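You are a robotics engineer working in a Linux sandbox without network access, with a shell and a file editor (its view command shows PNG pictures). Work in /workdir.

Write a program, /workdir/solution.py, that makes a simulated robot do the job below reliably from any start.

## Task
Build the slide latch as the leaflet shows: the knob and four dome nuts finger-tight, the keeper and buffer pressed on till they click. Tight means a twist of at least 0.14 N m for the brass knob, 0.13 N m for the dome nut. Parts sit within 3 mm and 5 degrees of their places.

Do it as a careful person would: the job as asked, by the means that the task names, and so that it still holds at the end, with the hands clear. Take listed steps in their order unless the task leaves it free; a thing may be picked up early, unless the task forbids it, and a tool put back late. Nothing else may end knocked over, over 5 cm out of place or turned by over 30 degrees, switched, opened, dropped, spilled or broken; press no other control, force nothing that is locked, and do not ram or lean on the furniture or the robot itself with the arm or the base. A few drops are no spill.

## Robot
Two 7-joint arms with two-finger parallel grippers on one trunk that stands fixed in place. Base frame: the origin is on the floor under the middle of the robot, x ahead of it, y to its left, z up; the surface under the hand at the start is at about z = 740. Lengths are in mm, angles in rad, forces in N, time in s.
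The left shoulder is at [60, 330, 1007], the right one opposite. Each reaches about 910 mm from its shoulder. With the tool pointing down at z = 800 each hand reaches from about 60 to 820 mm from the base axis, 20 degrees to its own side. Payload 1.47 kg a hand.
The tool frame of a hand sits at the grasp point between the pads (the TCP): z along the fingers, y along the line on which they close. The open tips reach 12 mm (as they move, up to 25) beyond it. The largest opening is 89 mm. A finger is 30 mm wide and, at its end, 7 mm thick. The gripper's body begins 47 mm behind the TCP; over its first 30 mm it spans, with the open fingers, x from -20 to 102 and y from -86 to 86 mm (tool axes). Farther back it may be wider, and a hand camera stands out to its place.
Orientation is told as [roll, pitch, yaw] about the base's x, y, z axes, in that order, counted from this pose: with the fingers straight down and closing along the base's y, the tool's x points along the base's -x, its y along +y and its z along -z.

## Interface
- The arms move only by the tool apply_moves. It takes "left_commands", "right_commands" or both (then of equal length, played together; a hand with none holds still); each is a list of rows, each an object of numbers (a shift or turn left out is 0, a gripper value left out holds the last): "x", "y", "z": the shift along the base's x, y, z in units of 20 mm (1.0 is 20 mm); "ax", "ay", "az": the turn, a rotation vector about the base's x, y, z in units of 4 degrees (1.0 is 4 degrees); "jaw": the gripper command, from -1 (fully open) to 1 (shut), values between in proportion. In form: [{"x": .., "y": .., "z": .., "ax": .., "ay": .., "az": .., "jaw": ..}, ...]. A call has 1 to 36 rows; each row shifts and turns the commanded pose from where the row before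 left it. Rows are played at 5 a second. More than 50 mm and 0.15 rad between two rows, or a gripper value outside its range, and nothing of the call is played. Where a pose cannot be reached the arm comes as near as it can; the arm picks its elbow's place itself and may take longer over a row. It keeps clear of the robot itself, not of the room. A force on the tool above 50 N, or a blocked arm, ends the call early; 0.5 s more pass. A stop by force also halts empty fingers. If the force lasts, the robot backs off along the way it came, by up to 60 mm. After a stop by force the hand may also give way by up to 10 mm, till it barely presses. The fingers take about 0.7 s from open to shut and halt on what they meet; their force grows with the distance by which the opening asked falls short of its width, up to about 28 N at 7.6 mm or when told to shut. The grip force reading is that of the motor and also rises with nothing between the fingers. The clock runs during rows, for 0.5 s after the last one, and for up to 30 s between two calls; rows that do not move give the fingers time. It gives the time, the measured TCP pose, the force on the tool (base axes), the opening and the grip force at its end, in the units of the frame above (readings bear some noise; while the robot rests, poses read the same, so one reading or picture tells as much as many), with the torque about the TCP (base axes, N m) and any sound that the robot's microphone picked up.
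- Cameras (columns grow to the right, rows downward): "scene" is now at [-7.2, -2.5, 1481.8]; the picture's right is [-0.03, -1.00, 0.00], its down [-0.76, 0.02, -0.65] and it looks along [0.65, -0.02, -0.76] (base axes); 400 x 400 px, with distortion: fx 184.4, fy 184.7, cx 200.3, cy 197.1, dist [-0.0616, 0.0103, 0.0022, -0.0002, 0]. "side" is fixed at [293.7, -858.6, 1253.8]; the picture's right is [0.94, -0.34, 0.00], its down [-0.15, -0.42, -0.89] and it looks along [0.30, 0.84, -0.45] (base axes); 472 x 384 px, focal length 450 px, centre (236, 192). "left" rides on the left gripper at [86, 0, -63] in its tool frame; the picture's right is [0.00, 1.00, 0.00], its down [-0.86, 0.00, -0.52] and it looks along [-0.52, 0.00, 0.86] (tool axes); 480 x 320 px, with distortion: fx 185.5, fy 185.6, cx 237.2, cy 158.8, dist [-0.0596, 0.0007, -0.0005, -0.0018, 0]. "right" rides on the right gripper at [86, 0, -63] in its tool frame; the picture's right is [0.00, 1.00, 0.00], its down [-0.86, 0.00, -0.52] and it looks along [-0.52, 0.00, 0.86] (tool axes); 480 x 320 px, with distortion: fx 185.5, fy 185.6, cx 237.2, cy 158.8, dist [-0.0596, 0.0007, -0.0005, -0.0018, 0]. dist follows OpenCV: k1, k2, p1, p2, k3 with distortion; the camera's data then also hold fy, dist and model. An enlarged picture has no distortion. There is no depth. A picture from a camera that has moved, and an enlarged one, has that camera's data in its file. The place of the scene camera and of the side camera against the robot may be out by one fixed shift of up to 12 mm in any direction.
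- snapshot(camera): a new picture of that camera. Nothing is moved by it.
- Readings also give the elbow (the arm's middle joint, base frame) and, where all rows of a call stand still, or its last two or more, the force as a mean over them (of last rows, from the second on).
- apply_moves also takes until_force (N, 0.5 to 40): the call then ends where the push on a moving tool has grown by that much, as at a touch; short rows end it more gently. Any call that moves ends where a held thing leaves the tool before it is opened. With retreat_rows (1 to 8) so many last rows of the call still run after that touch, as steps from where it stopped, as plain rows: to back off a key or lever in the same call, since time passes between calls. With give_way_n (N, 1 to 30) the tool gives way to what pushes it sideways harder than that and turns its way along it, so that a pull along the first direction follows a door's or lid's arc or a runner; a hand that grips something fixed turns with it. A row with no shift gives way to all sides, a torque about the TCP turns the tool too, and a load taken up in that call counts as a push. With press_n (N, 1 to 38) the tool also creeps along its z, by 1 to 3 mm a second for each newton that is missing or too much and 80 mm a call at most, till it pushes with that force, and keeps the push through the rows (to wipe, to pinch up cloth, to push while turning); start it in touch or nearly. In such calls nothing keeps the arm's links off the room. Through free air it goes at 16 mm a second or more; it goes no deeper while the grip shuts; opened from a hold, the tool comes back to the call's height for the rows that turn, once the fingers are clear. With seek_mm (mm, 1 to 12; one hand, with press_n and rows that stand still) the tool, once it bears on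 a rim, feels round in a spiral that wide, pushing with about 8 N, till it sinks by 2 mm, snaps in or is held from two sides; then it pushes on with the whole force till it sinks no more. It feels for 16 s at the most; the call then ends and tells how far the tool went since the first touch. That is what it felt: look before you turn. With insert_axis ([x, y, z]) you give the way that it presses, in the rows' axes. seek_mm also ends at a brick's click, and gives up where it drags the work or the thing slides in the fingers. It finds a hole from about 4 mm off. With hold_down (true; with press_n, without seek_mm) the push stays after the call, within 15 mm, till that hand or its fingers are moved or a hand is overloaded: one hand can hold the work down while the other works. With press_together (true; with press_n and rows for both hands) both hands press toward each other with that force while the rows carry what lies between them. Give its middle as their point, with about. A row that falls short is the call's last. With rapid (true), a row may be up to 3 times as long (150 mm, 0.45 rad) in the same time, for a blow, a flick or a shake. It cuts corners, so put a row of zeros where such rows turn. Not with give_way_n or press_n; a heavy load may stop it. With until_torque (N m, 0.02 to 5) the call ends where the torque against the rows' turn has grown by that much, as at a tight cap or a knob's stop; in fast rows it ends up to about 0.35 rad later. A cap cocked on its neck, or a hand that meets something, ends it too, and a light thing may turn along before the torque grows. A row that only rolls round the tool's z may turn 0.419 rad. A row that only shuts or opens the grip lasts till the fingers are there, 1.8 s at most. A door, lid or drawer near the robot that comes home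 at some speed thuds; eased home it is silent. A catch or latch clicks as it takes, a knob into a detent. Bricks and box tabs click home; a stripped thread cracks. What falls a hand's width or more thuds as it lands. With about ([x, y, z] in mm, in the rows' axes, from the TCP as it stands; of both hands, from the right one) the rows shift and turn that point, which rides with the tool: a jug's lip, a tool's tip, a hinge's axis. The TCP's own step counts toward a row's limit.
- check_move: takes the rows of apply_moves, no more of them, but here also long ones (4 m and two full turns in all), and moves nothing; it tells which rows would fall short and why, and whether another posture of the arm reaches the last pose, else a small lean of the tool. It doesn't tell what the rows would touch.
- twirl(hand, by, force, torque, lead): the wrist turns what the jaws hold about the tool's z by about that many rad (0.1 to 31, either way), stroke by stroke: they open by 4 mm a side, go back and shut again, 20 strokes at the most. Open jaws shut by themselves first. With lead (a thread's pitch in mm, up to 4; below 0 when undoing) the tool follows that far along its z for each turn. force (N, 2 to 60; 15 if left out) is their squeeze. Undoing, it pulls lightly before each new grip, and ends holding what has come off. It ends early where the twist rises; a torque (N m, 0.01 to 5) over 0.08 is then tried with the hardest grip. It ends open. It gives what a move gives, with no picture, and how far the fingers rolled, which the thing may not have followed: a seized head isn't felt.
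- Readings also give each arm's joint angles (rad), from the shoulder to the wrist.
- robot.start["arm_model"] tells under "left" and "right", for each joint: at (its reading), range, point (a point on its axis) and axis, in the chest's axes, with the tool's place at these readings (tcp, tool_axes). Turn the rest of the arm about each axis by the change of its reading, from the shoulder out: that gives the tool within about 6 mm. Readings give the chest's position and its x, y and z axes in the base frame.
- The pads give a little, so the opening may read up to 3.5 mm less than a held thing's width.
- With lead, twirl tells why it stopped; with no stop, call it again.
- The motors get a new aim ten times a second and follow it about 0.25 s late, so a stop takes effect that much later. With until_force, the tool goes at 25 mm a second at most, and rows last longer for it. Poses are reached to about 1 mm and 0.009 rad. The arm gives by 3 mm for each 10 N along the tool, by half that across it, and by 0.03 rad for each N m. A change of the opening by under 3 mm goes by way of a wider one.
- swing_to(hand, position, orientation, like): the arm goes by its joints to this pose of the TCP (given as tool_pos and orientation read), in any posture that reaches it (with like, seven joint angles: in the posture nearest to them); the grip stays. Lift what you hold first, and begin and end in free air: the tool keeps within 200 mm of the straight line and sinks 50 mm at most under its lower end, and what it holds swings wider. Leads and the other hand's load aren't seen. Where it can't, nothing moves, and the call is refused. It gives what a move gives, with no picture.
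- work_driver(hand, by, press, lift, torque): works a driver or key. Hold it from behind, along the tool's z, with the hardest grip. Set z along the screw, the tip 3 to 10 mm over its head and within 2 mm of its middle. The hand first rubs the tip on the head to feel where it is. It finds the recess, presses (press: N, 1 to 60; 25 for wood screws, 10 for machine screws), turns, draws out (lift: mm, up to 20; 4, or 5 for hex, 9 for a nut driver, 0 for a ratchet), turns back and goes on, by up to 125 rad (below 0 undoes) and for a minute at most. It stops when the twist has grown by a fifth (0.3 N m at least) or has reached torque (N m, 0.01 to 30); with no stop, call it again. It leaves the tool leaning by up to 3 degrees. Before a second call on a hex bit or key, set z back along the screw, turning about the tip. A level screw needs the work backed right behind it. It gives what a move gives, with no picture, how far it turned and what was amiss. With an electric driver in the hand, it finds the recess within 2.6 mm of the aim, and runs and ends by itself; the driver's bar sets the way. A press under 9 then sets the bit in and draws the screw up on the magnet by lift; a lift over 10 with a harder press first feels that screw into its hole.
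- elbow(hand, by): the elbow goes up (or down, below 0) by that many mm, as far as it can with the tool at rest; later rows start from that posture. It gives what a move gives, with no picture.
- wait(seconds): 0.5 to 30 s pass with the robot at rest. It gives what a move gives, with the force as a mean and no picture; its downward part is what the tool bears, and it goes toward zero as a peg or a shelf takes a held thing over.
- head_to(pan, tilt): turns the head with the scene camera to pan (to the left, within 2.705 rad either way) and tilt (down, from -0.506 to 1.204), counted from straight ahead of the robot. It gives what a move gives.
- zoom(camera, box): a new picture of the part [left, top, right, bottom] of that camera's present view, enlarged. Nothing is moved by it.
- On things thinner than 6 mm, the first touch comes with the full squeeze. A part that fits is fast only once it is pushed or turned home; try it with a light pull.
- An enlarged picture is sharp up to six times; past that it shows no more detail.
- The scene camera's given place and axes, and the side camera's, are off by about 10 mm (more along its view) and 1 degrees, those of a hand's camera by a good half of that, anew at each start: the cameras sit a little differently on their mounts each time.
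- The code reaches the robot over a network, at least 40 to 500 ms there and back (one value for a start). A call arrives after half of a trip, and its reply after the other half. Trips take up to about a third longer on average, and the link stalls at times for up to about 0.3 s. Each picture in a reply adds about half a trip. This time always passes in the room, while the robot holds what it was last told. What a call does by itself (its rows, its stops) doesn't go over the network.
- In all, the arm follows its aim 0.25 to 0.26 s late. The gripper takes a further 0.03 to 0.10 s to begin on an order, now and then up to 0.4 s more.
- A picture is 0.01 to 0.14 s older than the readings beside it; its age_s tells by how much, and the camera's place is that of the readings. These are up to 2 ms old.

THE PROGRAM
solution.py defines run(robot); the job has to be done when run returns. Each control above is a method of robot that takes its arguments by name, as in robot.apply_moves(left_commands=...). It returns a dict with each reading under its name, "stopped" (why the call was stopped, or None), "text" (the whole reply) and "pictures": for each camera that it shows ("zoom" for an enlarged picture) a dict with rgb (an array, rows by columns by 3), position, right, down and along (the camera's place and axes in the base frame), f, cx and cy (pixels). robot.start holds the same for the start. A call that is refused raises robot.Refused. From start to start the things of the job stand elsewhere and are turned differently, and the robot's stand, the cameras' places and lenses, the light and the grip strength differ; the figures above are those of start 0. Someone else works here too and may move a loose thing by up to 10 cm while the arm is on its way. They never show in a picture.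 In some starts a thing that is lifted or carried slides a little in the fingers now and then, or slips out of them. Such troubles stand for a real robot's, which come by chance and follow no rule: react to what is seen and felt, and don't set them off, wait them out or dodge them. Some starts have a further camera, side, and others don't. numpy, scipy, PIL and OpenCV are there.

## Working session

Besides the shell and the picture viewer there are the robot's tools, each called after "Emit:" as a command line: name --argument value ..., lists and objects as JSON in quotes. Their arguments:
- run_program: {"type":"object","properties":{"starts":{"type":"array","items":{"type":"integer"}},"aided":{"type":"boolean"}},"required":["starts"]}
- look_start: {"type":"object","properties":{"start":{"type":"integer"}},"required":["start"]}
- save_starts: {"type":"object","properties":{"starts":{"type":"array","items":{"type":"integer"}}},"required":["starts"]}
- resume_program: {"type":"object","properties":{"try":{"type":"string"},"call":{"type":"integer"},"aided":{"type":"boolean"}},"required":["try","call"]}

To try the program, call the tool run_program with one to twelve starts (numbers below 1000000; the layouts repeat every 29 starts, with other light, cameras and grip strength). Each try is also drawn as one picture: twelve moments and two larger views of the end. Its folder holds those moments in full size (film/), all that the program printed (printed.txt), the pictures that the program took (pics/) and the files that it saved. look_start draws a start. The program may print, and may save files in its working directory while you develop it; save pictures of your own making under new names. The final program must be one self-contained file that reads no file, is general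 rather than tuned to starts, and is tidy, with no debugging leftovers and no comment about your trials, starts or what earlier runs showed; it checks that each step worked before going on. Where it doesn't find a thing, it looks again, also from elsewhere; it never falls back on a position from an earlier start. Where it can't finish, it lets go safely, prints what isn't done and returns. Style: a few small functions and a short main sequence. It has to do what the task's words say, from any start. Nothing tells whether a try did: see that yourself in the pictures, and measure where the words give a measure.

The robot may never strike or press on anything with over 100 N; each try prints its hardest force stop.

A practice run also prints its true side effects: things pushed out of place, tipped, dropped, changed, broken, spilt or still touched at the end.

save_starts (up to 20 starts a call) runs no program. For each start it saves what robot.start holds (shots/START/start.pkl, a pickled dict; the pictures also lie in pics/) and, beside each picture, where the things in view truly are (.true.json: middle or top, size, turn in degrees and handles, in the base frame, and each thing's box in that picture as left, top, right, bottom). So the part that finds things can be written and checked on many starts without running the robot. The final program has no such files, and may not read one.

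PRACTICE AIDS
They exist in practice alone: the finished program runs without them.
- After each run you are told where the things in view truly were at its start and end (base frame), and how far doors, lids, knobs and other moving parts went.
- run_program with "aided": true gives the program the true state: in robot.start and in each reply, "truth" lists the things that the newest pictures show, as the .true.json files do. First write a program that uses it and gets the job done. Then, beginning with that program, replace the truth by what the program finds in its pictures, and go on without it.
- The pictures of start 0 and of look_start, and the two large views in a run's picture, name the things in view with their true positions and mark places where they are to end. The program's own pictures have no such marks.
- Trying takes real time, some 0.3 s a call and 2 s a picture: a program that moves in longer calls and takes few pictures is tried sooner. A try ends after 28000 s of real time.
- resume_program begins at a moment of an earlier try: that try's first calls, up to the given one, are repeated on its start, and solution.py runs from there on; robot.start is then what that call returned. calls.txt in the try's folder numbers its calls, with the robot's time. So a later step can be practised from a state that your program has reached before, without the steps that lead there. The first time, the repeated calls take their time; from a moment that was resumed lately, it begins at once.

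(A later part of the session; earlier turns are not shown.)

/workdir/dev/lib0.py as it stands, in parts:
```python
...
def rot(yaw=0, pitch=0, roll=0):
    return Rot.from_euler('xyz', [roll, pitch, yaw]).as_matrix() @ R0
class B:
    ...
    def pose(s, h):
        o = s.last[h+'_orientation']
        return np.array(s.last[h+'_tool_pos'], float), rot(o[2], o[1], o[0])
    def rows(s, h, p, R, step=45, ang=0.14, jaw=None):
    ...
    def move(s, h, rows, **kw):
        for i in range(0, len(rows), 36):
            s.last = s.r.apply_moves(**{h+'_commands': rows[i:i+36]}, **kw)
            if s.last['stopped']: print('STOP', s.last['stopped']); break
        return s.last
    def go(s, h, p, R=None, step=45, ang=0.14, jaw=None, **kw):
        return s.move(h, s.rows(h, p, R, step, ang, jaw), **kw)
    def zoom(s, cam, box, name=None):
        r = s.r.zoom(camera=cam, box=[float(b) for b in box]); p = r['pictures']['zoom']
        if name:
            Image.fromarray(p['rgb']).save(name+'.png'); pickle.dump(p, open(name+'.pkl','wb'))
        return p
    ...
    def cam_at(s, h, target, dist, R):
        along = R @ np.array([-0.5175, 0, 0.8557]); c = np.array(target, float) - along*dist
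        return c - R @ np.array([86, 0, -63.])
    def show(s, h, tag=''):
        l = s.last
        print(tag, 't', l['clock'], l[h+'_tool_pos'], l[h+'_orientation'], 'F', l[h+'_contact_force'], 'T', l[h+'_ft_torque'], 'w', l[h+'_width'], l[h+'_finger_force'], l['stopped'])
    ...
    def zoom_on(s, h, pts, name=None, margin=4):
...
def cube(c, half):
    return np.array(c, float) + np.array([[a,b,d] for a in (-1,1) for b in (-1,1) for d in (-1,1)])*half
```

```bash
cd /workdir; cat > dev/vis0.py <<'EOF'
import numpy as np, cv2
from scipy.spatial import ConvexHull
from scipy.spatial.transform import Rotation as Rot

def frame(x=0, y=0, z=0, yaw=0, pitch=0, roll=0):
    m = np.eye(4); m[:3,:3] = Rot.from_euler('xyz',[roll,pitch,yaw]).as_matrix(); m[:3,3] = x,y,z
    return m
def twist(d):
    m = np.eye(4); m[:3,:3] = Rot.from_rotvec(np.asarray(d[3:6])).as_matrix(); m[:3,3] = d[:3]
    return m
def carry(m, p): return np.asarray(p) @ m[:3,:3].T + m[:3,3]
inv = np.linalg.inv

class Shape:
    def __init__(s):
        s.pts = np.zeros((0,3)); s.dirs = np.zeros((0,3)); s.smooth = np.zeros(0,bool); s.solids = []; s.tag=[]
    def add(s, p, d, smooth=False, tag=''):
        s.pts = np.vstack([s.pts,p]); s.dirs = np.vstack([s.dirs,np.broadcast_to(d,p.shape)]); s.smooth = np.r_[s.smooth,[smooth]*len(p)].astype(bool); s.tag += [tag]*len(p)
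        return s
    def line(s, a, b, n=None, tag='', step=1.5):
        a,b = np.array(a,float),np.array(b,float); L = np.linalg.norm(b-a)
        n = n or max(2,int(L/step))
        t = np.linspace(min(1.0,L/4)/L,1-min(1.0,L/4)/L,n)[:,None]
        return s.add(a+(b-a)*t,(b-a)/L,tag=tag)
    def loop(s, corners, n=None, tag='', step=1.5):
        for i,(a,b) in enumerate(zip(corners,np.roll(corners,-1,0))): s.line(a,b,n,tag+str(i),step)
        return s
    def ring(s, x, y, z, r, n=24, tag=''):
        a = np.arange(n)*2*np.pi/n
        return s.add(np.c_[x+r*np.cos(a),y+r*np.sin(a),np.full(n,z)],np.c_[-np.sin(a),np.cos(a),0*a],tag=tag)
    def solid(s, pts):
        s.solids.append(np.unique(ConvexHull(pts).equations.round(5),axis=0)); return s
    def block(s, x0,x1,y0,y1,z0,z1):
        return s.solid([(x,y,z) for x in (x0,x1) for y in (y0,y1) for z in (z0,z1)])
    def lathe(s, x, y, profile, tag='', solid=True):
        pr = np.array(profile,float); a = np.arange(96)*2*np.pi/96
        t = np.gradient(pr,axis=0); t /= np.linalg.norm(t,axis=1,keepdims=True)
        for (r,z),(tr,tz) in zip(pr,t):
            s.add(np.c_[x+r*np.cos(a),y+r*np.sin(a),z+0*a],np.c_[tz*np.cos(a),tz*np.sin(a),-tr+0*a],True,tag)
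        if solid: s.solid([(x+r*np.cos(b),y+r*np.sin(b),z) for r,z in pr for b in a[::6]])
        return s
def rect(x0,x1,y0,y1,z): return np.array([(x0,y0,z),(x1,y0,z),(x1,y1,z),(x0,y1,z)],float)

def hidden(solids, pts, eye):
    out = np.zeros(len(pts),bool)
    for eq in solids:
        a = pts @ eq[:,:3].T + eq[:,3] + 0.15; b = eye @ eq[:,:3].T + eq[:,3] + 0.15
        with np.errstate(divide='ignore',invalid='ignore'): t = a/(a-b)
        enter = np.where(a>0, np.where(b<=0,t,2), 0).max(1); leave = np.where((a<=0)&(b>0),t,1).min(1)
        out |= enter < leave
    return out

class View:
    def __init__(s, p):
        s.rgb = p['rgb']; s.img = cv2.GaussianBlur(p['rgb'].astype(np.float32),(0,0),0.8)
        s.cam = np.eye(4); u,_,vt = np.linalg.svd(np.c_[p['right'],p['down'],p['along']]); s.cam[:3,:3] = u@vt; s.cam[:3,3] = p['position']
        s.f = p['f']; s.c = np.array([p['cx'],p['cy']]); s.p = p
    def pix(s, rel, pts):
        q = carry(rel,pts); return q[:,:2]/q[:,2:]*s.f + s.c

def visible(shape, view, rel, extra=()):
    """rel: shape -> camera"""
    eye = inv(rel)[:3,3]; v = eye-shape.pts; v /= np.linalg.norm(v,axis=1,keepdims=True)
    keep = ~shape.smooth | (np.abs((v*shape.dirs).sum(1))<0.034)
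    idx = np.nonzero(keep)[0]
    p = shape.pts[idx]; t = np.where(shape.smooth[idx,None],np.cross(shape.dirs[idx],v[idx]),shape.dirs[idx])
    uv = view.pix(rel,p); d = view.pix(rel,p+t*0.1)-uv; L = np.linalg.norm(d,axis=1)
    h,w = view.img.shape[:2]
    ok = ~hidden(shape.solids,p,eye) & (uv>4).all(1) & (uv<[w-5,h-5]).all(1) & (L>0.25*np.median(L))
    for solids, m in extra:  # m: shape -> occluder frame
        ok &= ~hidden(solids,carry(m,p),carry(m,eye))
    n = np.c_[-d[:,1],d[:,0]]/np.maximum(L,1e-9)[:,None]
    return idx[ok], uv[ok], n[ok]

def find_edges(view, uv, n, reach):
    k = np.arange(-np.ceil(reach)-1,np.ceil(reach)+1.01,0.5); t = n[:,::-1]*[1,-1]
    prof = 0
    for o in (-2,-1,0,1,2):
        g = (uv[:,None]+n[:,None]*k[None,:,None]+t[:,None]*o*0.8).astype(np.float32)
        prof = prof + cv2.remap(view.img,g[...,0],g[...,1],cv2.INTER_CUBIC,borderMode=cv2.BORDER_REPLICATE)/5
    grad = np.linalg.norm(prof[:,2:]-prof[:,:-2],axis=2); k = k[1:-1]
    peak = (grad[:,1:-1]>=grad[:,2:])&(grad[:,1:-1]>grad[:,:-2])
    sc = np.sqrt(grad[:,1:-1])*peak*np.exp(-0.5*(k[1:-1]/(0.7*reach))**2)
    j = sc.argmax(1)+1; i = np.arange(len(j)); a,b,c = grad[i,j-1],grad[i,j],grad[i,j+1]
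    off = k[j]+0.25*(a-c)/np.minimum(a-2*b+c,-1e-6)
    return off, np.where(sc.max(1)>0,b,0)

def draw(view, uv, n=None, off=None, scale=2):
    im = cv2.resize(view.rgb,None,fx=scale,fy=scale,interpolation=cv2.INTER_CUBIC)
    for i,p in enumerate(uv):
        q = (p+0.5)*scale-0.5
        cv2.circle(im,(int(q[0]*16),int(q[1]*16)),14,(0,255,255),-1,cv2.LINE_AA,4)
    return im
EOF
cat > /tmp/basefit.py <<'EOF'
import sys; sys.path.insert(0,'/workdir/dev')
from vis0 import *
import pickle
from scipy.optimize import least_squares
from PIL import Image
np.set_printoptions(precision=3, suppress=True, linewidth=160)
D = dict(wx0=-152,wx1=152,wy=55,wz=22,px0=-138,px1=82,py=44,pz=26,kx0=90,kx1=138,su=46.5,sv=29,sr=5,st=4.2,sz=54,cu0=-128,cv0=33,cu1=0,cv1=35,cr=4.5,cz=26.3,bu=-120,br=3,bt=2,bz=35,ku=112.5,kv=26,kz=35)
def base(d, solids=True):
    s = Shape()
    s.loop(rect(d['wx0'],d['wx1'],-d['wy'],d['wy'],d['wz']),40,'wood')
    s.loop(rect(d['px0'],d['px1'],-d['py'],d['py'],d['pz']),40,'plate')
    s.loop(rect(d['kx0'],d['kx1'],-d['py'],d['py'],d['pz']),30,'kplate')
    for a in (-1,1):
        for b in (-1,1):
            s.ring(a*d['su'],b*d['sv'],d['sz'],d['st'],tag='studtop')
            s.lathe(a*d['su'],b*d['sv'],[(d['sr'],z) for z in np.linspace(28,44,8)],'stud',False)
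            if solids: s.solid([(a*d['su']+5*np.cos(t),b*d['sv']+5*np.sin(t),z) for t in np.arange(16)*np.pi/8 for z in (26,d['sz']-1)])
        s.ring(d['cu0'],a*d['cv0'],d['cz'],d['cr'],tag='screw0'); s.ring(d['cu1'],a*d['cv1'],d['cz'],d['cr'],tag='screw1')
        s.ring(d['ku'],a*d['kv'],d['kz'],d['bt'],12,tag='kpin')
    s.ring(d['bu'],0,d['bz'],d['bt'],12,tag='bpin')
    return s
names=[f'v{i}_{j}' for i in range(7) for j in ('all',0,1,2)]
V=[View(pickle.load(open(f'/workdir/runs/004_start0/{n}.pkl','rb'))) for n in names]
def fingers(v):
    w=v.p['width']/2; s=Shape(); 
    s.block(-17,17,w-1,w+12,-30,15).block(-17,17,-w-12,-w+1,-30,15).block(-17,17,w-1,w+40,-90,-15).block(-17,17,-w-40,-w+1,-90,-15)
    T=np.eye(4); T[:3,:3]=v.p['tool'][1]; T[:3,3]=v.p['tool'][0]
    return s.solids, inv(T)
keys=list(D)
x=np.r_[674,-79,740,-np.pi/2,np.zeros(6),[D[k] for k in keys]]
fixed=['pz']
def unpack(x): return frame(*x[:4]), twist(x[4:10]), dict(zip(keys,x[10:]))
def pts(x): return base(unpack(x)[2],False).pts
for it,reach in enumerate([6,5,4,3,2,1.5,1,1,0.8,0.8]):
    Bm,M,d=unpack(x); S=base(d); obs=[]
    for v in V:
        rel=inv(v.cam@M)@Bm; fs,T=fingers(v)
        idx,uv,n=visible(S,v,rel,[(fs,T@Bm)])
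        sc=v.f/np.median(carry(rel,S.pts[idx])[:,2])
        off,st=find_edges(v,uv,n,max(2,reach*sc)); ok=st>4
        obs.append((idx[ok],(uv+n*off[:,None])[ok],n[ok],sc))
    P0=pts(x); J=[(pts(x+np.eye(len(x))[10+i]*0.1)-P0)/0.1 for i in range(len(keys))]; J=np.array(J); x0=x.copy()
    free = it>=2
    def res(x):
        Bm,M,d=unpack(x); P=P0+np.tensordot(x[10:]-x0[10:],J,1); out=[]
        for v,(idx,tg,n,sc) in zip(V,obs):
            out.append(((v.pix(inv(v.cam@M)@Bm,P[idx])-tg)*n).sum(1)/sc)
        pri=(x[10:]-np.array([D[k] for k in keys]))*np.array([100 if (k in fixed or k=='cu1' or not free) else 0.02 for k in keys])
        return np.concatenate(out+[pri])
    r=least_squares(res,x,loss='cauchy',f_scale=reach/4,x_scale='jac',max_nfev=15); x=r.x
    print(it,x[:10],np.median(np.abs(r.fun)))
print({k:round(float(v),2) for k,v in unpack(x)[2].items()})
Bm,M,d=unpack(x); S=base(d)
ims=[]
for nme,v,(idx,tg,n,sc) in zip(names,V,obs):
    rel=inv(v.cam@M)@Bm; uv=v.pix(rel,S.pts[idx]); e=((tg-uv)*n).sum(1)/sc; ok=np.abs(e)<0.8
    sh=np.linalg.lstsq(n[ok],e[ok],rcond=None)[0]
    print(nme,len(e),'shift mm',sh,'res',np.median(np.abs(e-n@sh)).round(3))
    if nme in('v1_0','v1_2','v3_1','v0_1'): ims.append(draw(v,uv))
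Image.fromarray(np.vstack([np.hstack(ims[:2]),np.hstack(ims[2:])])).save('/tmp/m.png')
pickle.dump((Bm,M),open('/tmp/cal0.pkl','wb'))
EOF
time python3 /tmp/basefit.py
```

```text
0 [674.498 -79.584 743.603  -1.575   2.225   0.943  -0.462  -0.002  -0.006   0.01 ] 0.40070603949578687
1 [674.498 -79.584 743.603  -1.575   2.225   0.943  -0.462  -0.002  -0.006   0.01 ] 0.30318478148788974
2 [674.231 -79.925 746.127  -1.574   2.334   2.489   0.236   0.001  -0.006   0.01 ] 0.19378015432588208
3 [674.204 -79.985 746.549  -1.574   2.359   2.67    0.265   0.001  -0.006   0.01 ] 0.23983121060054385
4 [674.182 -80.042 747.406  -1.574   2.343   2.909   0.285   0.001  -0.006   0.01 ] 0.16782715259168213
5 [674.187 -80.068 747.597  -1.574   2.342   2.865   0.309   0.001  -0.006   0.01 ] 0.1734971841564597
6 [674.194 -80.061 747.638  -1.574   2.348   2.79    0.34    0.001  -0.007   0.01 ] 0.15809960356861197
7 [674.194 -80.063 747.651  -1.574   2.349   2.778   0.352   0.001  -0.007   0.01 ] 0.15918107872658704
8 [674.2   -80.06  747.638  -1.574   2.355   2.711   0.399   0.001  -0.007   0.01 ] 0.15464291314642042
9 [674.201 -80.059 747.636  -1.574   2.358   2.69    0.417   0.001  -0.007   0.01 ] 0.154212624033503
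{'wx0': -149.5, 'wx1': 149.99, 'wy': 54.8, 'wz': 19.62, 'px0': -134.9, 'px1': 80.18, 'py': 43.07, 'pz': 26.0, 'kx0': 86.32, 'kx1': 135.13, 'su': 44.96, 'sv': 28.0, 'sr': 4.95, 'st': 3.99, 'sz': 56.33, 'cu0': -124.98, 'cv0': 31.98, 'cu1': 0.0, 'cv1': 34.03, 'cr': 3.89, 'cz': 26.78, 'bu': -116.04, 'br': 3.0, 'bt': 2.12, 'bz': 35.78, 'ku': 108.07, 'kv': 25.0, 'kz': 36.08}
v0_all 655 shift mm [-0.189 -0.16 ] res 0.123
v0_0 262 shift mm [-0.01   0.046] res 0.068
v0_1 312 shift mm [0.046 0.165] res 0.094
v0_2 213 shift mm [0.024 0.277] res 0.045
v1_all 796 shift mm [-0.154 -0.109] res 0.134
v1_0 311 shift mm [0.134 0.072] res 0.058
v1_1 402 shift mm [-0.016  0.048] res 0.093
v1_2 301 shift mm [-0.018 -0.115] res 0.129
v2_all 705 shift mm [-0.206 -0.272] res 0.185
v2_0 470 shift mm [-0.047 -0.011] res 0.079
v2_1 332 shift mm [ 0.052 -0.165] res 0.112
v2_2 290 shift mm [0.081 0.004] res 0.064
v3_all 1018 shift mm [-0.149 -0.198] res 0.286
v3_0 409 shift mm [0.08  0.082] res 0.105
v3_1 341 shift mm [0.155 0.02 ] res 0.079
v3_2 280 shift mm [0.147 0.013] res 0.083
v4_all 826 shift mm [-0.108 -0.136] res 0.153
v4_0 306 shift mm [0.16  0.039] res 0.061
v4_1 398 shift mm [0.109 0.141] res 0.041
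v4_2 291 shift mm [0.041 0.113] res 0.051
v5_all 788 shift mm [-0.103 -0.201] res 0.223
v5_0 305 shift mm [0.107 0.203] res 0.063
v5_1 574 shift mm [0.073 0.186] res 0.138
v5_2 741 shift mm [-0.021 -0.003] res 0.132
v6_all 953 shift mm [-0.302 -0.079] res 0.22
v6_0 334 shift mm [-0.061  0.294] res 0.048
v6_1 396 shift mm [0.087 0.027] res 0.146
v6_2 256 shift mm [-0.045  0.186] res 0.083
real	0m12.600s
user	0m20.523s
sys	0m0.348s
```

View /tmp/m.png

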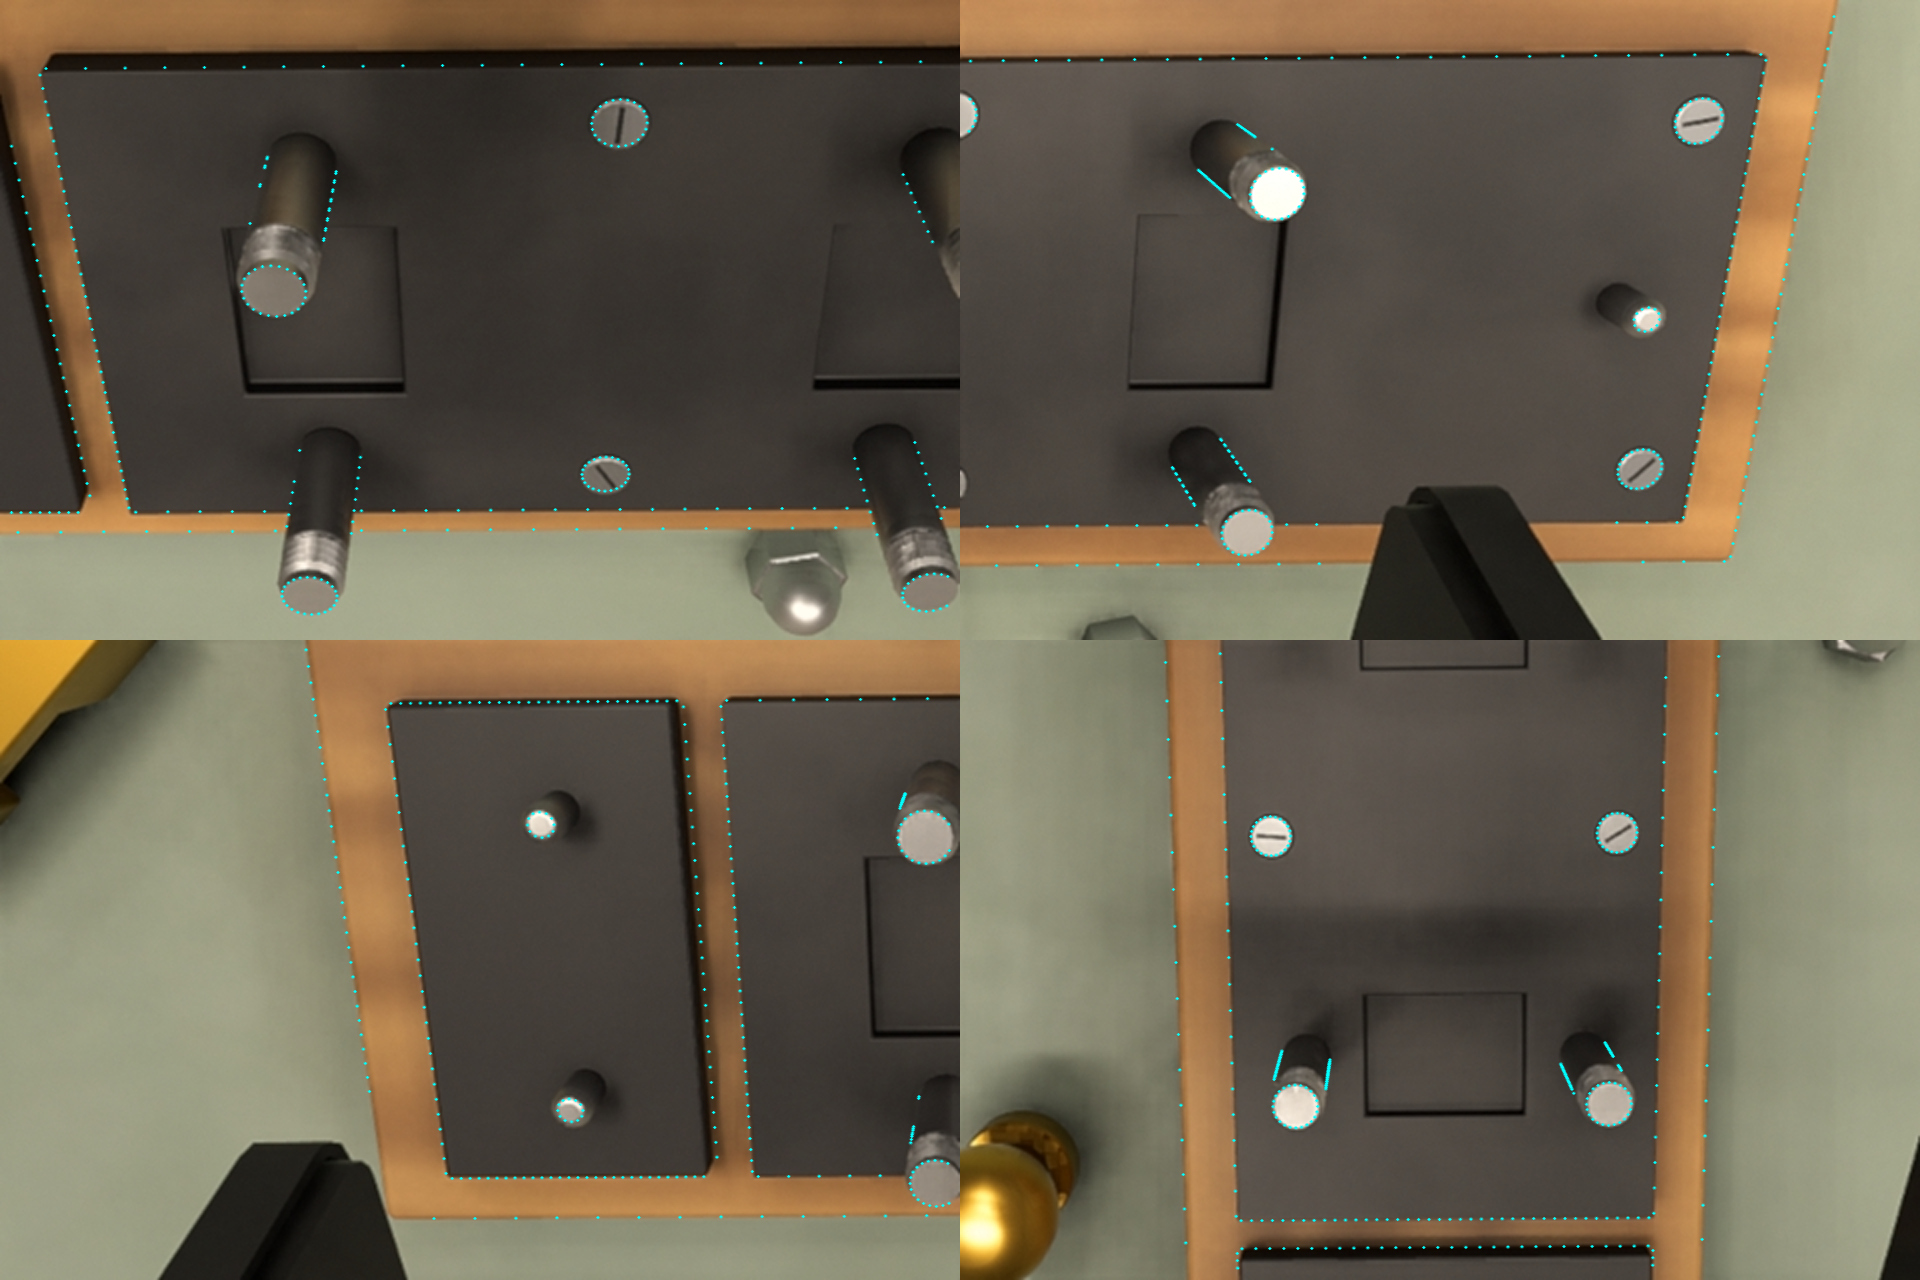

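```bash
cd /workdir; cat > /tmp/bp.py <<'EOF'
import pickle, numpy as np, cv2
from PIL import Image
def topview(p, z, x0=200,x1=1000,y0=-500,y1=500,res=2):
    xs=np.arange(x1,x0,-res); ys=np.arange(y1,y0,-res)
    X,Y=np.meshgrid(xs,ys,indexing='ij'); P=np.stack([X,Y,np.full(X.shape,z)],-1)-p['position']
    q=np.stack([P@p['right'],P@p['down'],P@p['along']],-1); x=q[...,:2]/q[...,2:]
    r2=(x**2).sum(-1,keepdims=True); d=p.get('dist',[0]*5)
    uv=(x*(1+d[0]*r2+d[1]*r2**2)*p['f']+[p['cx']-.5,p['cy']-.5]).astype(np.float32)
    return cv2.remap(p['rgb'],uv[...,0],uv[...,1],cv2.INTER_CUBIC)
ims=[]
for s in range(15):
    st=pickle.load(open(f'shots/{s}/start.pkl','rb'))
    im=topview(st['pictures']['scene'],768,res=2.5)
    f=im.astype(float)+4; wood=(f[...,0]>1.3*f[...,1])&(f[...,1]>1.25*f[...,2])
    for x in range(300,1000,100): cv2.line(im,(0,int((1000-x)/2.5)),(12,int((1000-x)/2.5)),(255,255,0),1); cv2.putText(im,str(x),(14,int((1000-x)/2.5)+4),0,0.35,(255,255,0))
    cv2.circle(im,(int((500+330)/2.5),int(940/2.5)),int(720/2.5),(255,0,0),1)
    cv2.circle(im,(int((500-330)/2.5),int(940/2.5)),int(720/2.5),(0,0,255),1)
    cv2.putText(im,str(s),(370,15),0,0.5,(255,255,0))
    ims.append(im)
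Image.fromarray(np.vstack([np.hstack(ims[i*5:i*5+5]) for i in range(3)])).save('/tmp/m.png')
EOF
python3 /tmp/bp.py
```

```text
(no output)
```

View /tmp/m.png

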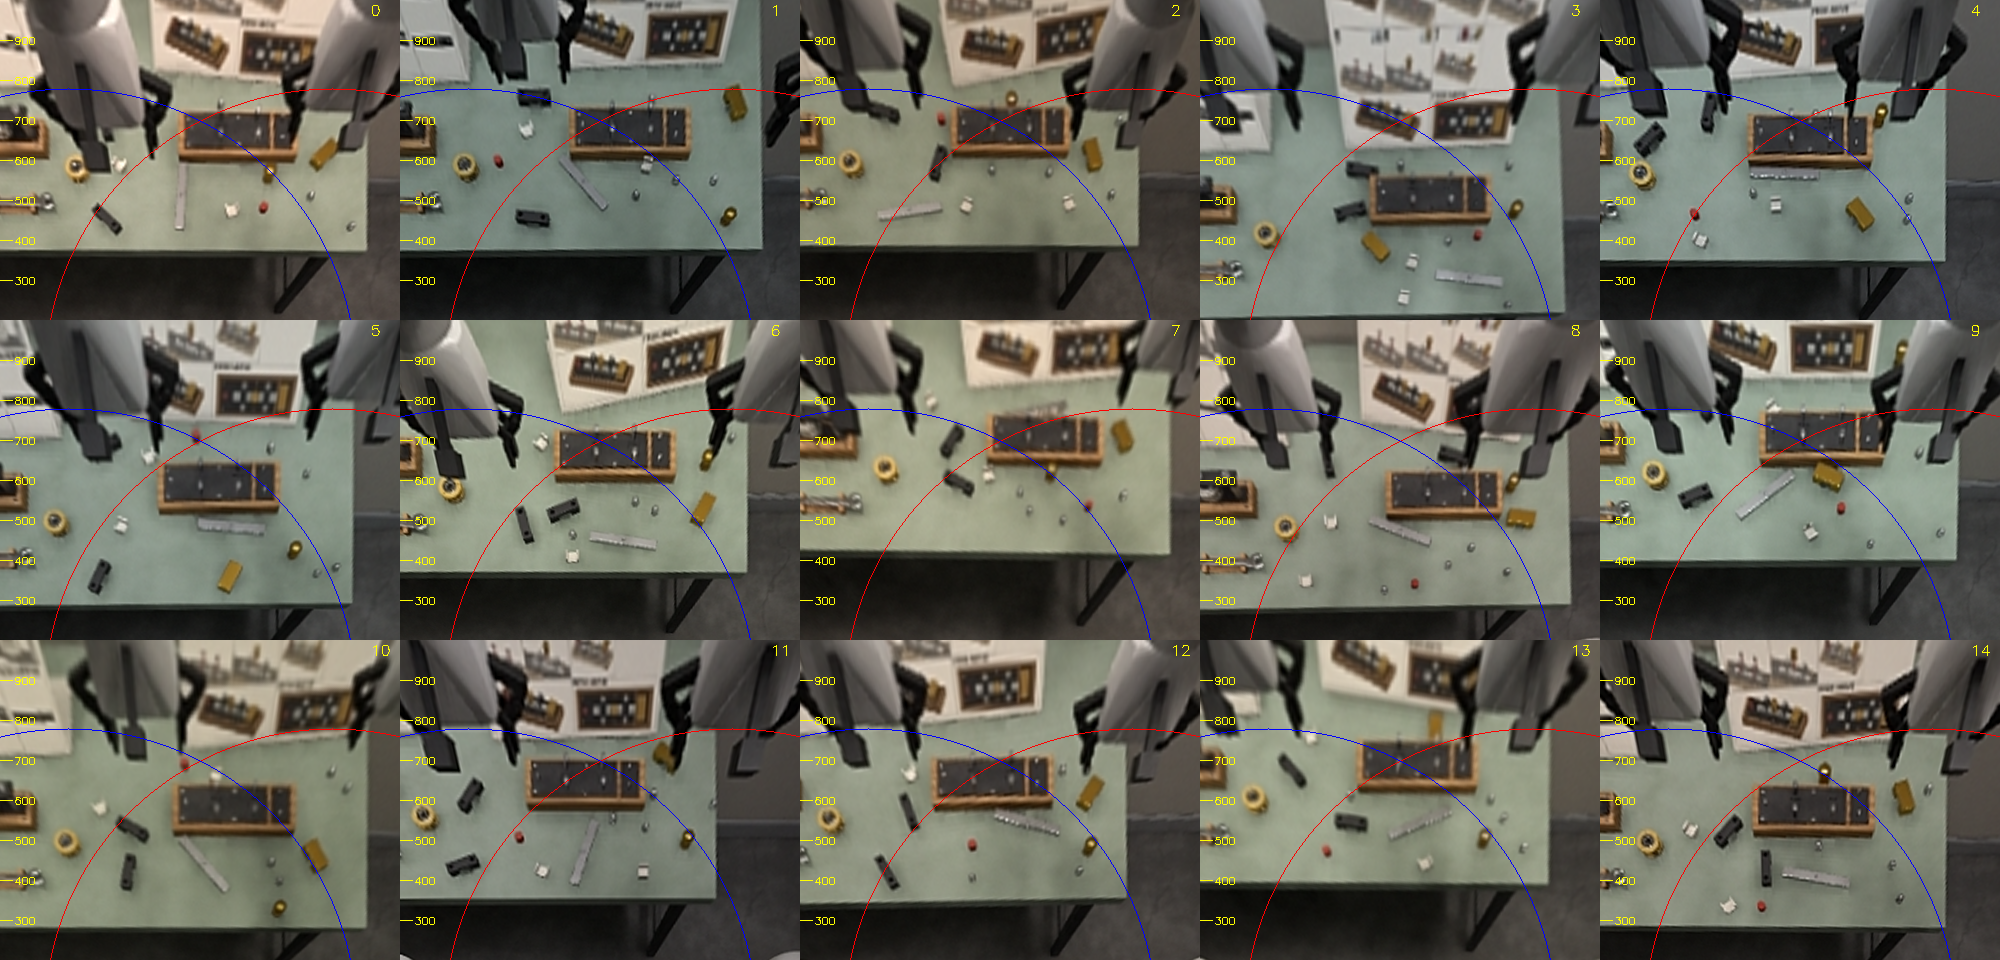

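```bash
cd /workdir; sed -i "s/s.c = np.array(\[p\['cx'\],p\['cy'\]\])/s.c = np.array([p['cx'],p['cy']])-0.5/" dev/vis0.py; sed -i "s/'wood')/'wood')/; s/^x=np.r_\[674,-79,740/x=np.r_[674,-80,747.6/" /tmp/basefit.py; sed -i "s/^D = dict.*/D = dict(wx0=-150,wx1=150,wy=55,wz=20,px0=-135,px1=80,py=43,pz=26,kx0=86,kx1=135,su=45,sv=28,sr=5,st=4,sz=56,cu0=-125,cv0=32,cu1=0,cv1=34,cr=4,cz=26.6,bu=-116,br=3,bt=2,bz=36,ku=108,kv=25,kz=36)/" /tmp/basefit.py; python3 /tmp/basefit.py | sed -n '10,11p;12,40p' | cut -c1-400 | awk 'NR<=2 || NR%3==0'
cat > /tmp/partfit.py <<'EOF'
import sys; sys.path.insert(0,'/workdir/dev')
from vis0 import *
import pickle
from scipy.optimize import least_squares
from PIL import Image
np.set_printoptions(precision=2, suppress=True, linewidth=160)
Bm,M=pickle.load(open('/tmp/cal0.pkl','rb'))
def extrude(s, outline, half, n=10):
    a=np.array([(-half,y,z) for y,z in outline]); b=a*[-1,1,1]
    s.loop(a,n); s.loop(b,n)
    for p,q in zip(a,b): s.line(p,q,n)
    return s
def liner(d):
    s=Shape(); w,i,f,h,l=d['w'],d['i'],d['f'],d['h'],d['l']
    extrude(s,[(-w,0),(w,0),(w,h),(i,h),(i,f),(-i,f),(-i,h),(-w,h)],l)
    return s.block(-l,l,-w,w,0,f).block(-l,l,i,w,0,h).block(-l,l,-w,-i,0,h)
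def bridge(d):
    s=Shape(); w,i,f,h,l=d['w'],d['i'],d['f'],d['h'],d['l']
    extrude(s,[(-w,0),(-i,0),(-i,f),(i,f),(i,0),(w,0),(w,h),(-w,h)],l,16)
    if 'r' in d: s.ring(0,d['v'],h,d['r']).ring(0,-d['v'],h,d['r'])
    return s.block(-l,l,-w,w,f,h).block(-l,l,i,w,0,h).block(-l,l,-w,-i,0,h)
def bar(d):
    s=Shape(); w,h,l=d['w'],d['h'],d['l']
    extrude(s,[(-w,0),(w,0),(w,h),(-w,h)],l,16); s.ring(d['u'],0,d['t'],d['r'])
    return s.block(-l,l,-w,w,0,h)
def nut(d):
    s=Shape(); a=np.arange(6)*np.pi/3+np.pi/6; R=d['af']/np.sqrt(3)
    lo=np.c_[R*np.cos(a),R*np.sin(a),0*a]; hi=lo+[0,0,d['h']]
    s.loop(lo,6).loop(hi,6).solid(np.vstack([lo,hi]))
    for p,q in zip(lo,hi): s.line(p,q,4)
    return s.lathe(0,0,[(d['r']*np.cos(t),d['c']+d['rz']*np.sin(t)) for t in np.linspace(0,1.4,14)])
def knob(d):
    s=Shape(); s.lathe(0,0,[(d['r']*np.cos(t),d['c']+d['rz']*np.sin(t)) for t in np.linspace(-0.9,1.4,24)])
    s.ring(0,0,0,d['fr'],40).ring(0,0,d['fh'],d['fr'],40).lathe(0,0,[(d['fr'],z) for z in np.linspace(0,d['fh'],3)])
    return s
def buffer(d):
    s=Shape(); s.ring(0,0,0,d['r'],40).ring(0,0,d['h'],d['r2'],40).ring(0,0,d['h1'],d['r'],40).lathe(0,0,[(d['r'],z) for z in np.linspace(0,d['h1'],8)])
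    return s
jobs=[('nylon_liner_495',liner,dict(w=15.5,i=11.5,f=4,h=16,l=12),(495,-68,-167),M,['h']),
('brass_keeper_634',bridge,dict(w=35,i=13,f=14,h=22,l=17),(634,-304,-136),M,['h']),
('slide_bar_531',bar,dict(w=11,h=10,l=85,u=0,t=16,r=3),(531,64,-3),M,['t']),
('dome_nut_454',nut,dict(af=17,h=8,r=8,c=11,rz=8),(454,-375,-82),M,[]),
('brass_knob_578',knob,dict(r=15,c=27,rz=13,fr=12,fh=4),(578,-161,0),M,[]),
('rubber_buffer_500',buffer,dict(r=10,h=18,h1=16.5,r2=8),(500,-149,0),M,['h']),
('bolt_guide_467',bridge,dict(w=40,i=16,f=14,h=22,l=12,v=28,r=5.6),(467,253,-43),None,['h','v'])]
ims=[]
for name,fn,D,(px,py,yaw),Mm,fixed in jobs:
    V=[View(pickle.load(open(f'/workdir/runs/003_start0/p_{name}_{k}.pkl','rb'))) for k in (0,1)]
    if 'knob' in name or 'keeper' in name: V=V[1:] if 'keeper' in name else V
    keys=list(D); x=np.r_[px,py,740,np.radians(yaw),np.zeros(6),[D[k] for k in keys]]
    def un(x): return frame(*x[:4]),(twist(x[4:10]) if Mm is None else Mm@twist(x[4:10])),dict(zip(keys,x[10:]))
    for it,reach in enumerate(([6,4,3] if Mm is None else [])+[2,1.5,1,1,1,.8,.6,.6]):
        Pm,m,d=un(x); S=fn(d); obs=[]
        for v in V:
            rel=inv(v.cam@m)@Pm; idx,uv,n=visible(S,v,rel)
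            if len(idx)==0: obs.append(None); continue
            sc=v.f/carry(rel,[[0,0,0]])[0,2]; off,st=find_edges(v,uv,n,max(2,reach*sc)); ok=st>3
            obs.append((idx[ok],(uv+n*off[:,None])[ok],n[ok],sc))
        x0=x.copy(); J=np.array([(fn({**d,k:d[k]+.1}).pts-S.pts)/.1 for k in keys])
        def res(x):
            Pm,m,d=un(x); P=S.pts+np.tensordot(x[10:]-x0[10:],J,1); out=[]
            for v,o in zip(V,obs):
                if o: out.append(((v.pix(inv(v.cam@m)@Pm,P[o[0]])-o[1])*o[2]).sum(1)/o[3])
            w=np.array([50 if k in fixed or it<2 else 0.1 for k in keys])
            return np.concatenate(out+[(x[10:]-[D[k] for k in keys])*w,[(x[2]-740)*20,(x[3]-np.radians(yaw))],x[4:10]*np.array([1,1,1,300,300,300])*(0.05 if Mm is None else 1)])
        x=least_squares(res,x,loss='cauchy',f_scale=reach/4,x_scale='jac',max_nfev=20).x
    print(name,x[:3],np.degrees(x[3]).round(1),x[4:7],{k:round(float(v),2) for k,v in un(x)[2].items()})
    Pm,m,d=un(x); v=V[-1]; ims.append(draw(v,visible(fn(d),v,inv(v.cam@m)@Pm)[1])[::-1,::-1][:,160:800])
ims.append(ims[0]*0)
Image.fromarray(np.vstack([np.hstack(ims[:4]),np.hstack(ims[4:])])).resize((1920,960)).save('/tmp/m.png')
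EOF
python3 /tmp/partfit.py
```

```text
9 [674.186 -80.008 747.698  -1.573   2.021   2.425   0.336   0.001  -0.006   0.009] 0.11075165744171105
{'wx0': -149.56, 'wx1': 150.07, 'wy': 54.84, 'wz': 19.57, 'px0': -134.91, 'px1': 80.2, 'py': 43.05, 'pz': 26.0, 'kx0': 86.33, 'kx1': 135.16, 'su': 45.06, 'sv': 28.02, 'sr': 31244745561.22, 'st': 4.0, 'sz': 56.08, 'cu0': -125.03, 'cv0': 32.03, 'cu1': 0.0, 'cv1': 34.05, 'cr': 3.89, 'cz': 26.71, 'bu': -116.06, 'br': 3.0, 'bt': 2.14, 'bz': 35.77, 'ku': 108.17, 'kv': 25.01, 'kz': 35.97}
v0_all 589 shift mm [-0.07  -0.047] res 0.111
v0_2 206 shift mm [-0.075  0.183] res 0.04
v1_1 289 shift mm [-0.184 -0.025] res 0.131
v2_0 243 shift mm [-0.064 -0.032] res 0.067
v3_all 668 shift mm [0.117 0.013] res 0.167
v3_2 280 shift mm [ 0.122 -0.081] res 0.077
v4_1 243 shift mm [-0.012  0.037] res 0.043
v5_0 247 shift mm [0.042 0.114] res 0.048
v6_all 668 shift mm [-0.028  0.109] res 0.139
v6_2 259 shift mm [-0.09   0.126] res 0.111
nylon_liner_495 [497.77 -66.07 740.  ] -167.0 [-0.    7.55  0.  ] {'w': 15.47, 'i': 11.66, 'f': 4.63, 'h': 16.0, 'l': 11.89}
brass_keeper_634 [ 635.6  -303.76  740.  ] -135.8 [-0.    0.02 -0.04] {'w': 34.86, 'i': 14.05, 'f': 14.45, 'h': 22.0, 'l': 16.71}
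slide_bar_531 [532.64  63.39 740.  ] -3.2 [ 0.   -0.01 -1.41] {'w': 10.31, 'h': 11.39, 'l': 84.15, 'u': -0.37, 't': 16.0, 'r': 2.6}
dome_nut_454 [ 451.1  -375.04  740.  ] -81.9 [ 0.   -2.07 -0.  ] {'af': 16.22, 'h': 7.83, 'r': 8.14, 'c': 9.36, 'rz': 8.13}
brass_knob_578 [ 575.69 -160.76  740.  ] -1.1 [ 0.   -0.01  2.01] {'r': 14.9, 'c': 28.93, 'rz': 14.01, 'fr': 12.75, 'fh': 6.95}
rubber_buffer_500 [ 498.64 -156.19  740.  ] 2.7 [0.   0.   0.01] {'r': 10.04, 'h': 18.0, 'h1': 14.75, 'r2': 7.57}
bolt_guide_467 [466.44 263.03 740.  ] -41.1 [0.25 2.97 4.28] {'w': 39.23, 'i': 15.31, 'f': 11.61, 'h': 22.0, 'l': 11.69, 'v': 28.0, 'r': 5.48}
```

View /tmp/m.png

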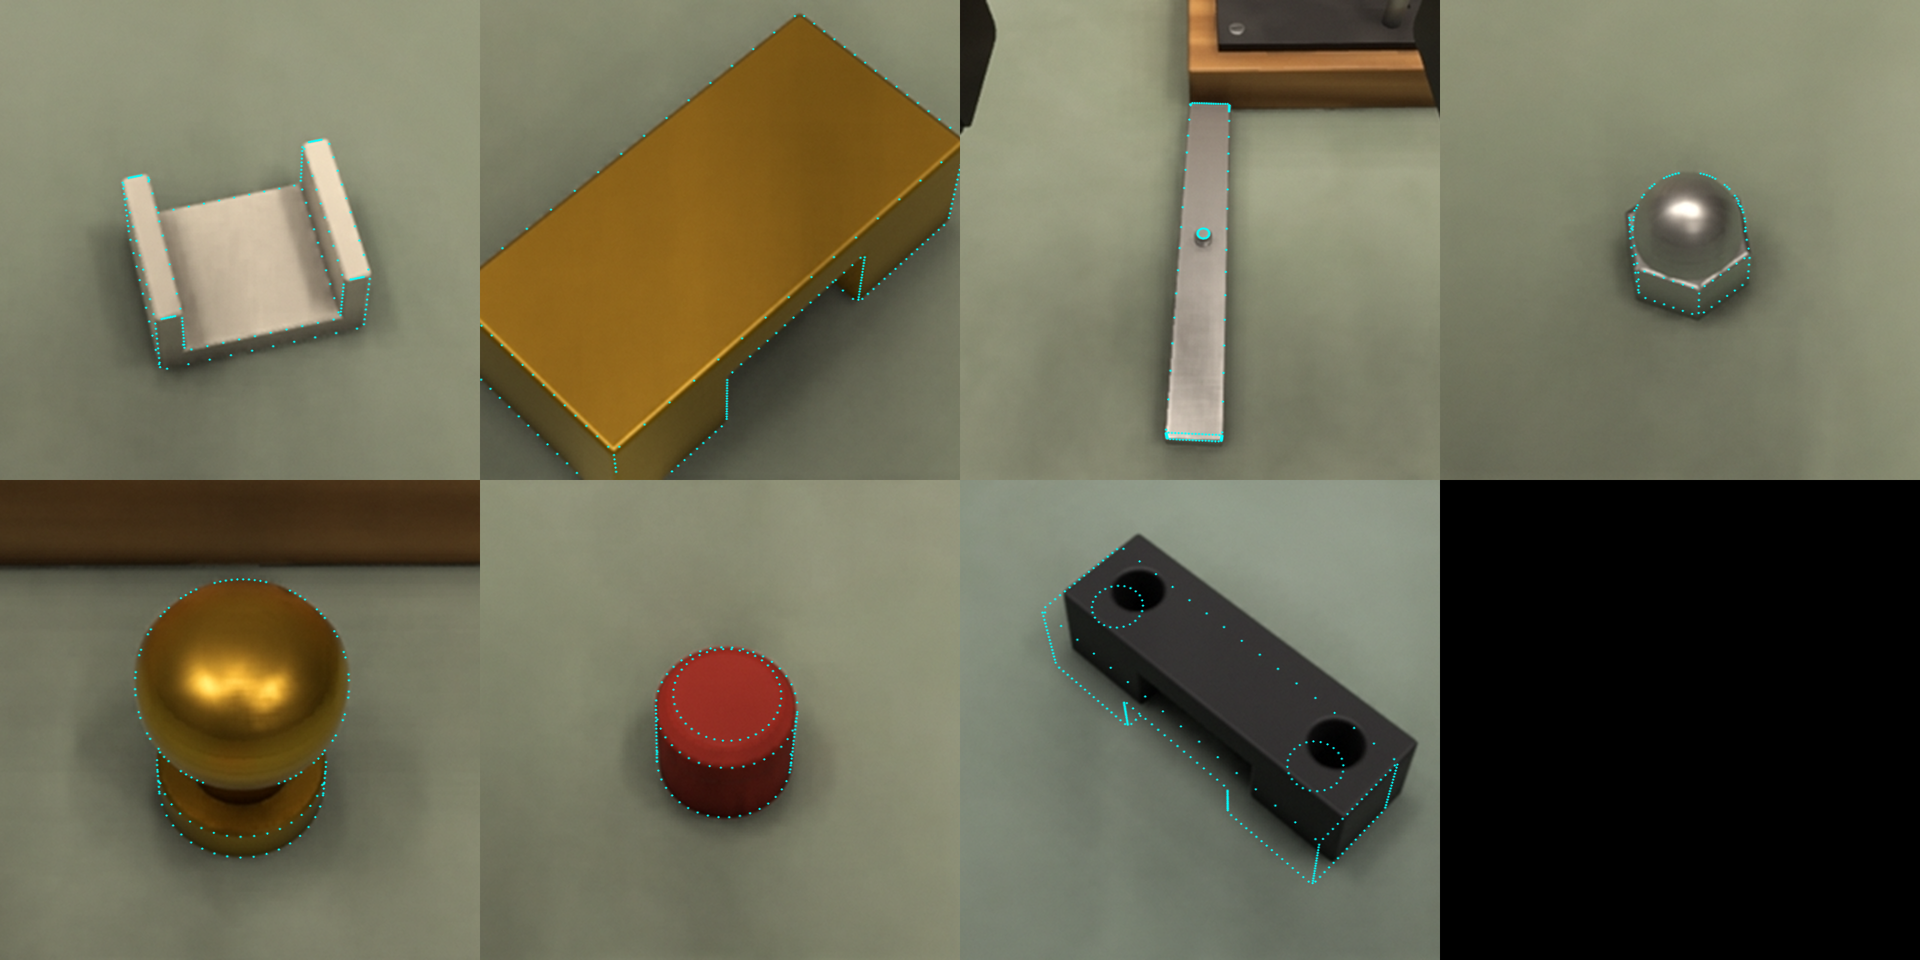

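```bash
cd /workdir; cat > dev/e3.py <<'EOF'
def run(robot):
    b = B(robot); h='right'
    b.go('left',[370,330,1070],rot())
    # parts from low angles with the right hand
    def Rt(yaw,pitch): return Rot.from_euler('z',yaw).as_matrix() @ rot(0,pitch)
    for name,c,half in [('liner',[495,-68,748],22),('buffer',[500,-149,749],20),('nut',[532,-271,749],20),('knob',[578,-161,760],25),('keeper',[634,-304,751],40),('bar',[531,64,748],60)]:
        for k,(yaw,pitch,dist) in enumerate([(0,-0.55,190),(-0.9,-0.5,200),(-0.9,0.2,190)]):
            R=Rt(yaw,pitch); p=b.cam_at(h,c,dist,R)
            p[2]=max(p[2],845)
            b.go(h,p,R); b.move(h,[{},{}])
            b.zoom_on(h,cube(c,[half*.7,half*.7,min(half,20)*.8]),f'{name}_{k}',0)
    b.go(h,[450,-100,950],rot())
    c=[467,253,751]
    b.go('left',[370,600,1070],rot())
    for k,(yaw,pitch,dist) in enumerate([(0.4,-0.55,190),(-0.7,-0.5,200),(-0.7,0.2,190)]):
        R=Rt(yaw,pitch); p=b.cam_at(h,c,dist,R); p[2]=max(p[2],845)
        b.go(h,p,R); b.move(h,[{},{}]); b.show(h)
        b.zoom_on(h,cube(c,[32,32,14]),f'guide_{k}',0)
    # fingers seen by the left camera
    b.go(h,[500,-100,950],rot(0))
    RL=Rt(-1.57,-0.9)
    print(robot.check_move(left_commands=b.rows('left',[500,150,930],RL)[:36])['text'])
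    RL=Rt(1.57,0.0)
    b.go('left',[370,300,1000],rot(0))
    RL=Rt(0,-0.9); b.go('left',[330,200,960],RL); b.show('left')
    b.go(h,[480,170,930],rot(0)); b.show(h)
    for yaw in (0,-1.57):
        b.go(h,[500,200,930],rot(yaw)); 
        for jaw in (-1,0.2,0.5):
            b.move(h,[{'jaw':jaw}]); b.move(h,[{},{}]); b.show(h,f'jaw {jaw}')
            p,R=b.pose(h)
            q=b.zoom_on('left',cube(p+[0,0,15],[10,60,45]),f'fl_{yaw}_{jaw}')
            pickle.dump((p,R),open(f'fl_{yaw}_{jaw}_tool.pkl','wb'))
    b.go(h,[470,-250,900],rot(-1.57))
    # touch the table
    for jaw,pitch in [(0.5,0),(0.2,0),(0.62,0),(0,0),(-0.5,0),(0.5,0.15),(0.5,0.3),(0.5,0.5),(0.5,-0.3),(0.5,-0.5)]:
        R=Rt(-1.57,pitch)
        b.go(h,[440,-250,775],R,jaw=jaw); b.move(h,[{},{},{}])
        b.move(h,[{'z':-0.05}]*25,until_force=2.5); b.show(h,f'touch {jaw} {pitch}')
        b.move(h,[{'z':0.7}])
    print(b.last['text'])
    # is the base fixed?
    b.go(h,[600,-30,830],rot(-1.57),jaw=1); b.go(h,[590,-30,778],rot(-1.57)); b.move(h,[{},{},{}])
    b.move(h,[{'x':0.05}]*36,until_force=12); b.show(h,'base'); b.move(h,[{},{}]); b.show(h,'base')
    b.move(h,[{'x':-0.5},{'z':2}])
EOF
cat dev/lib0.py dev/e3.py > solution.py
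```

```text
(no output)
```

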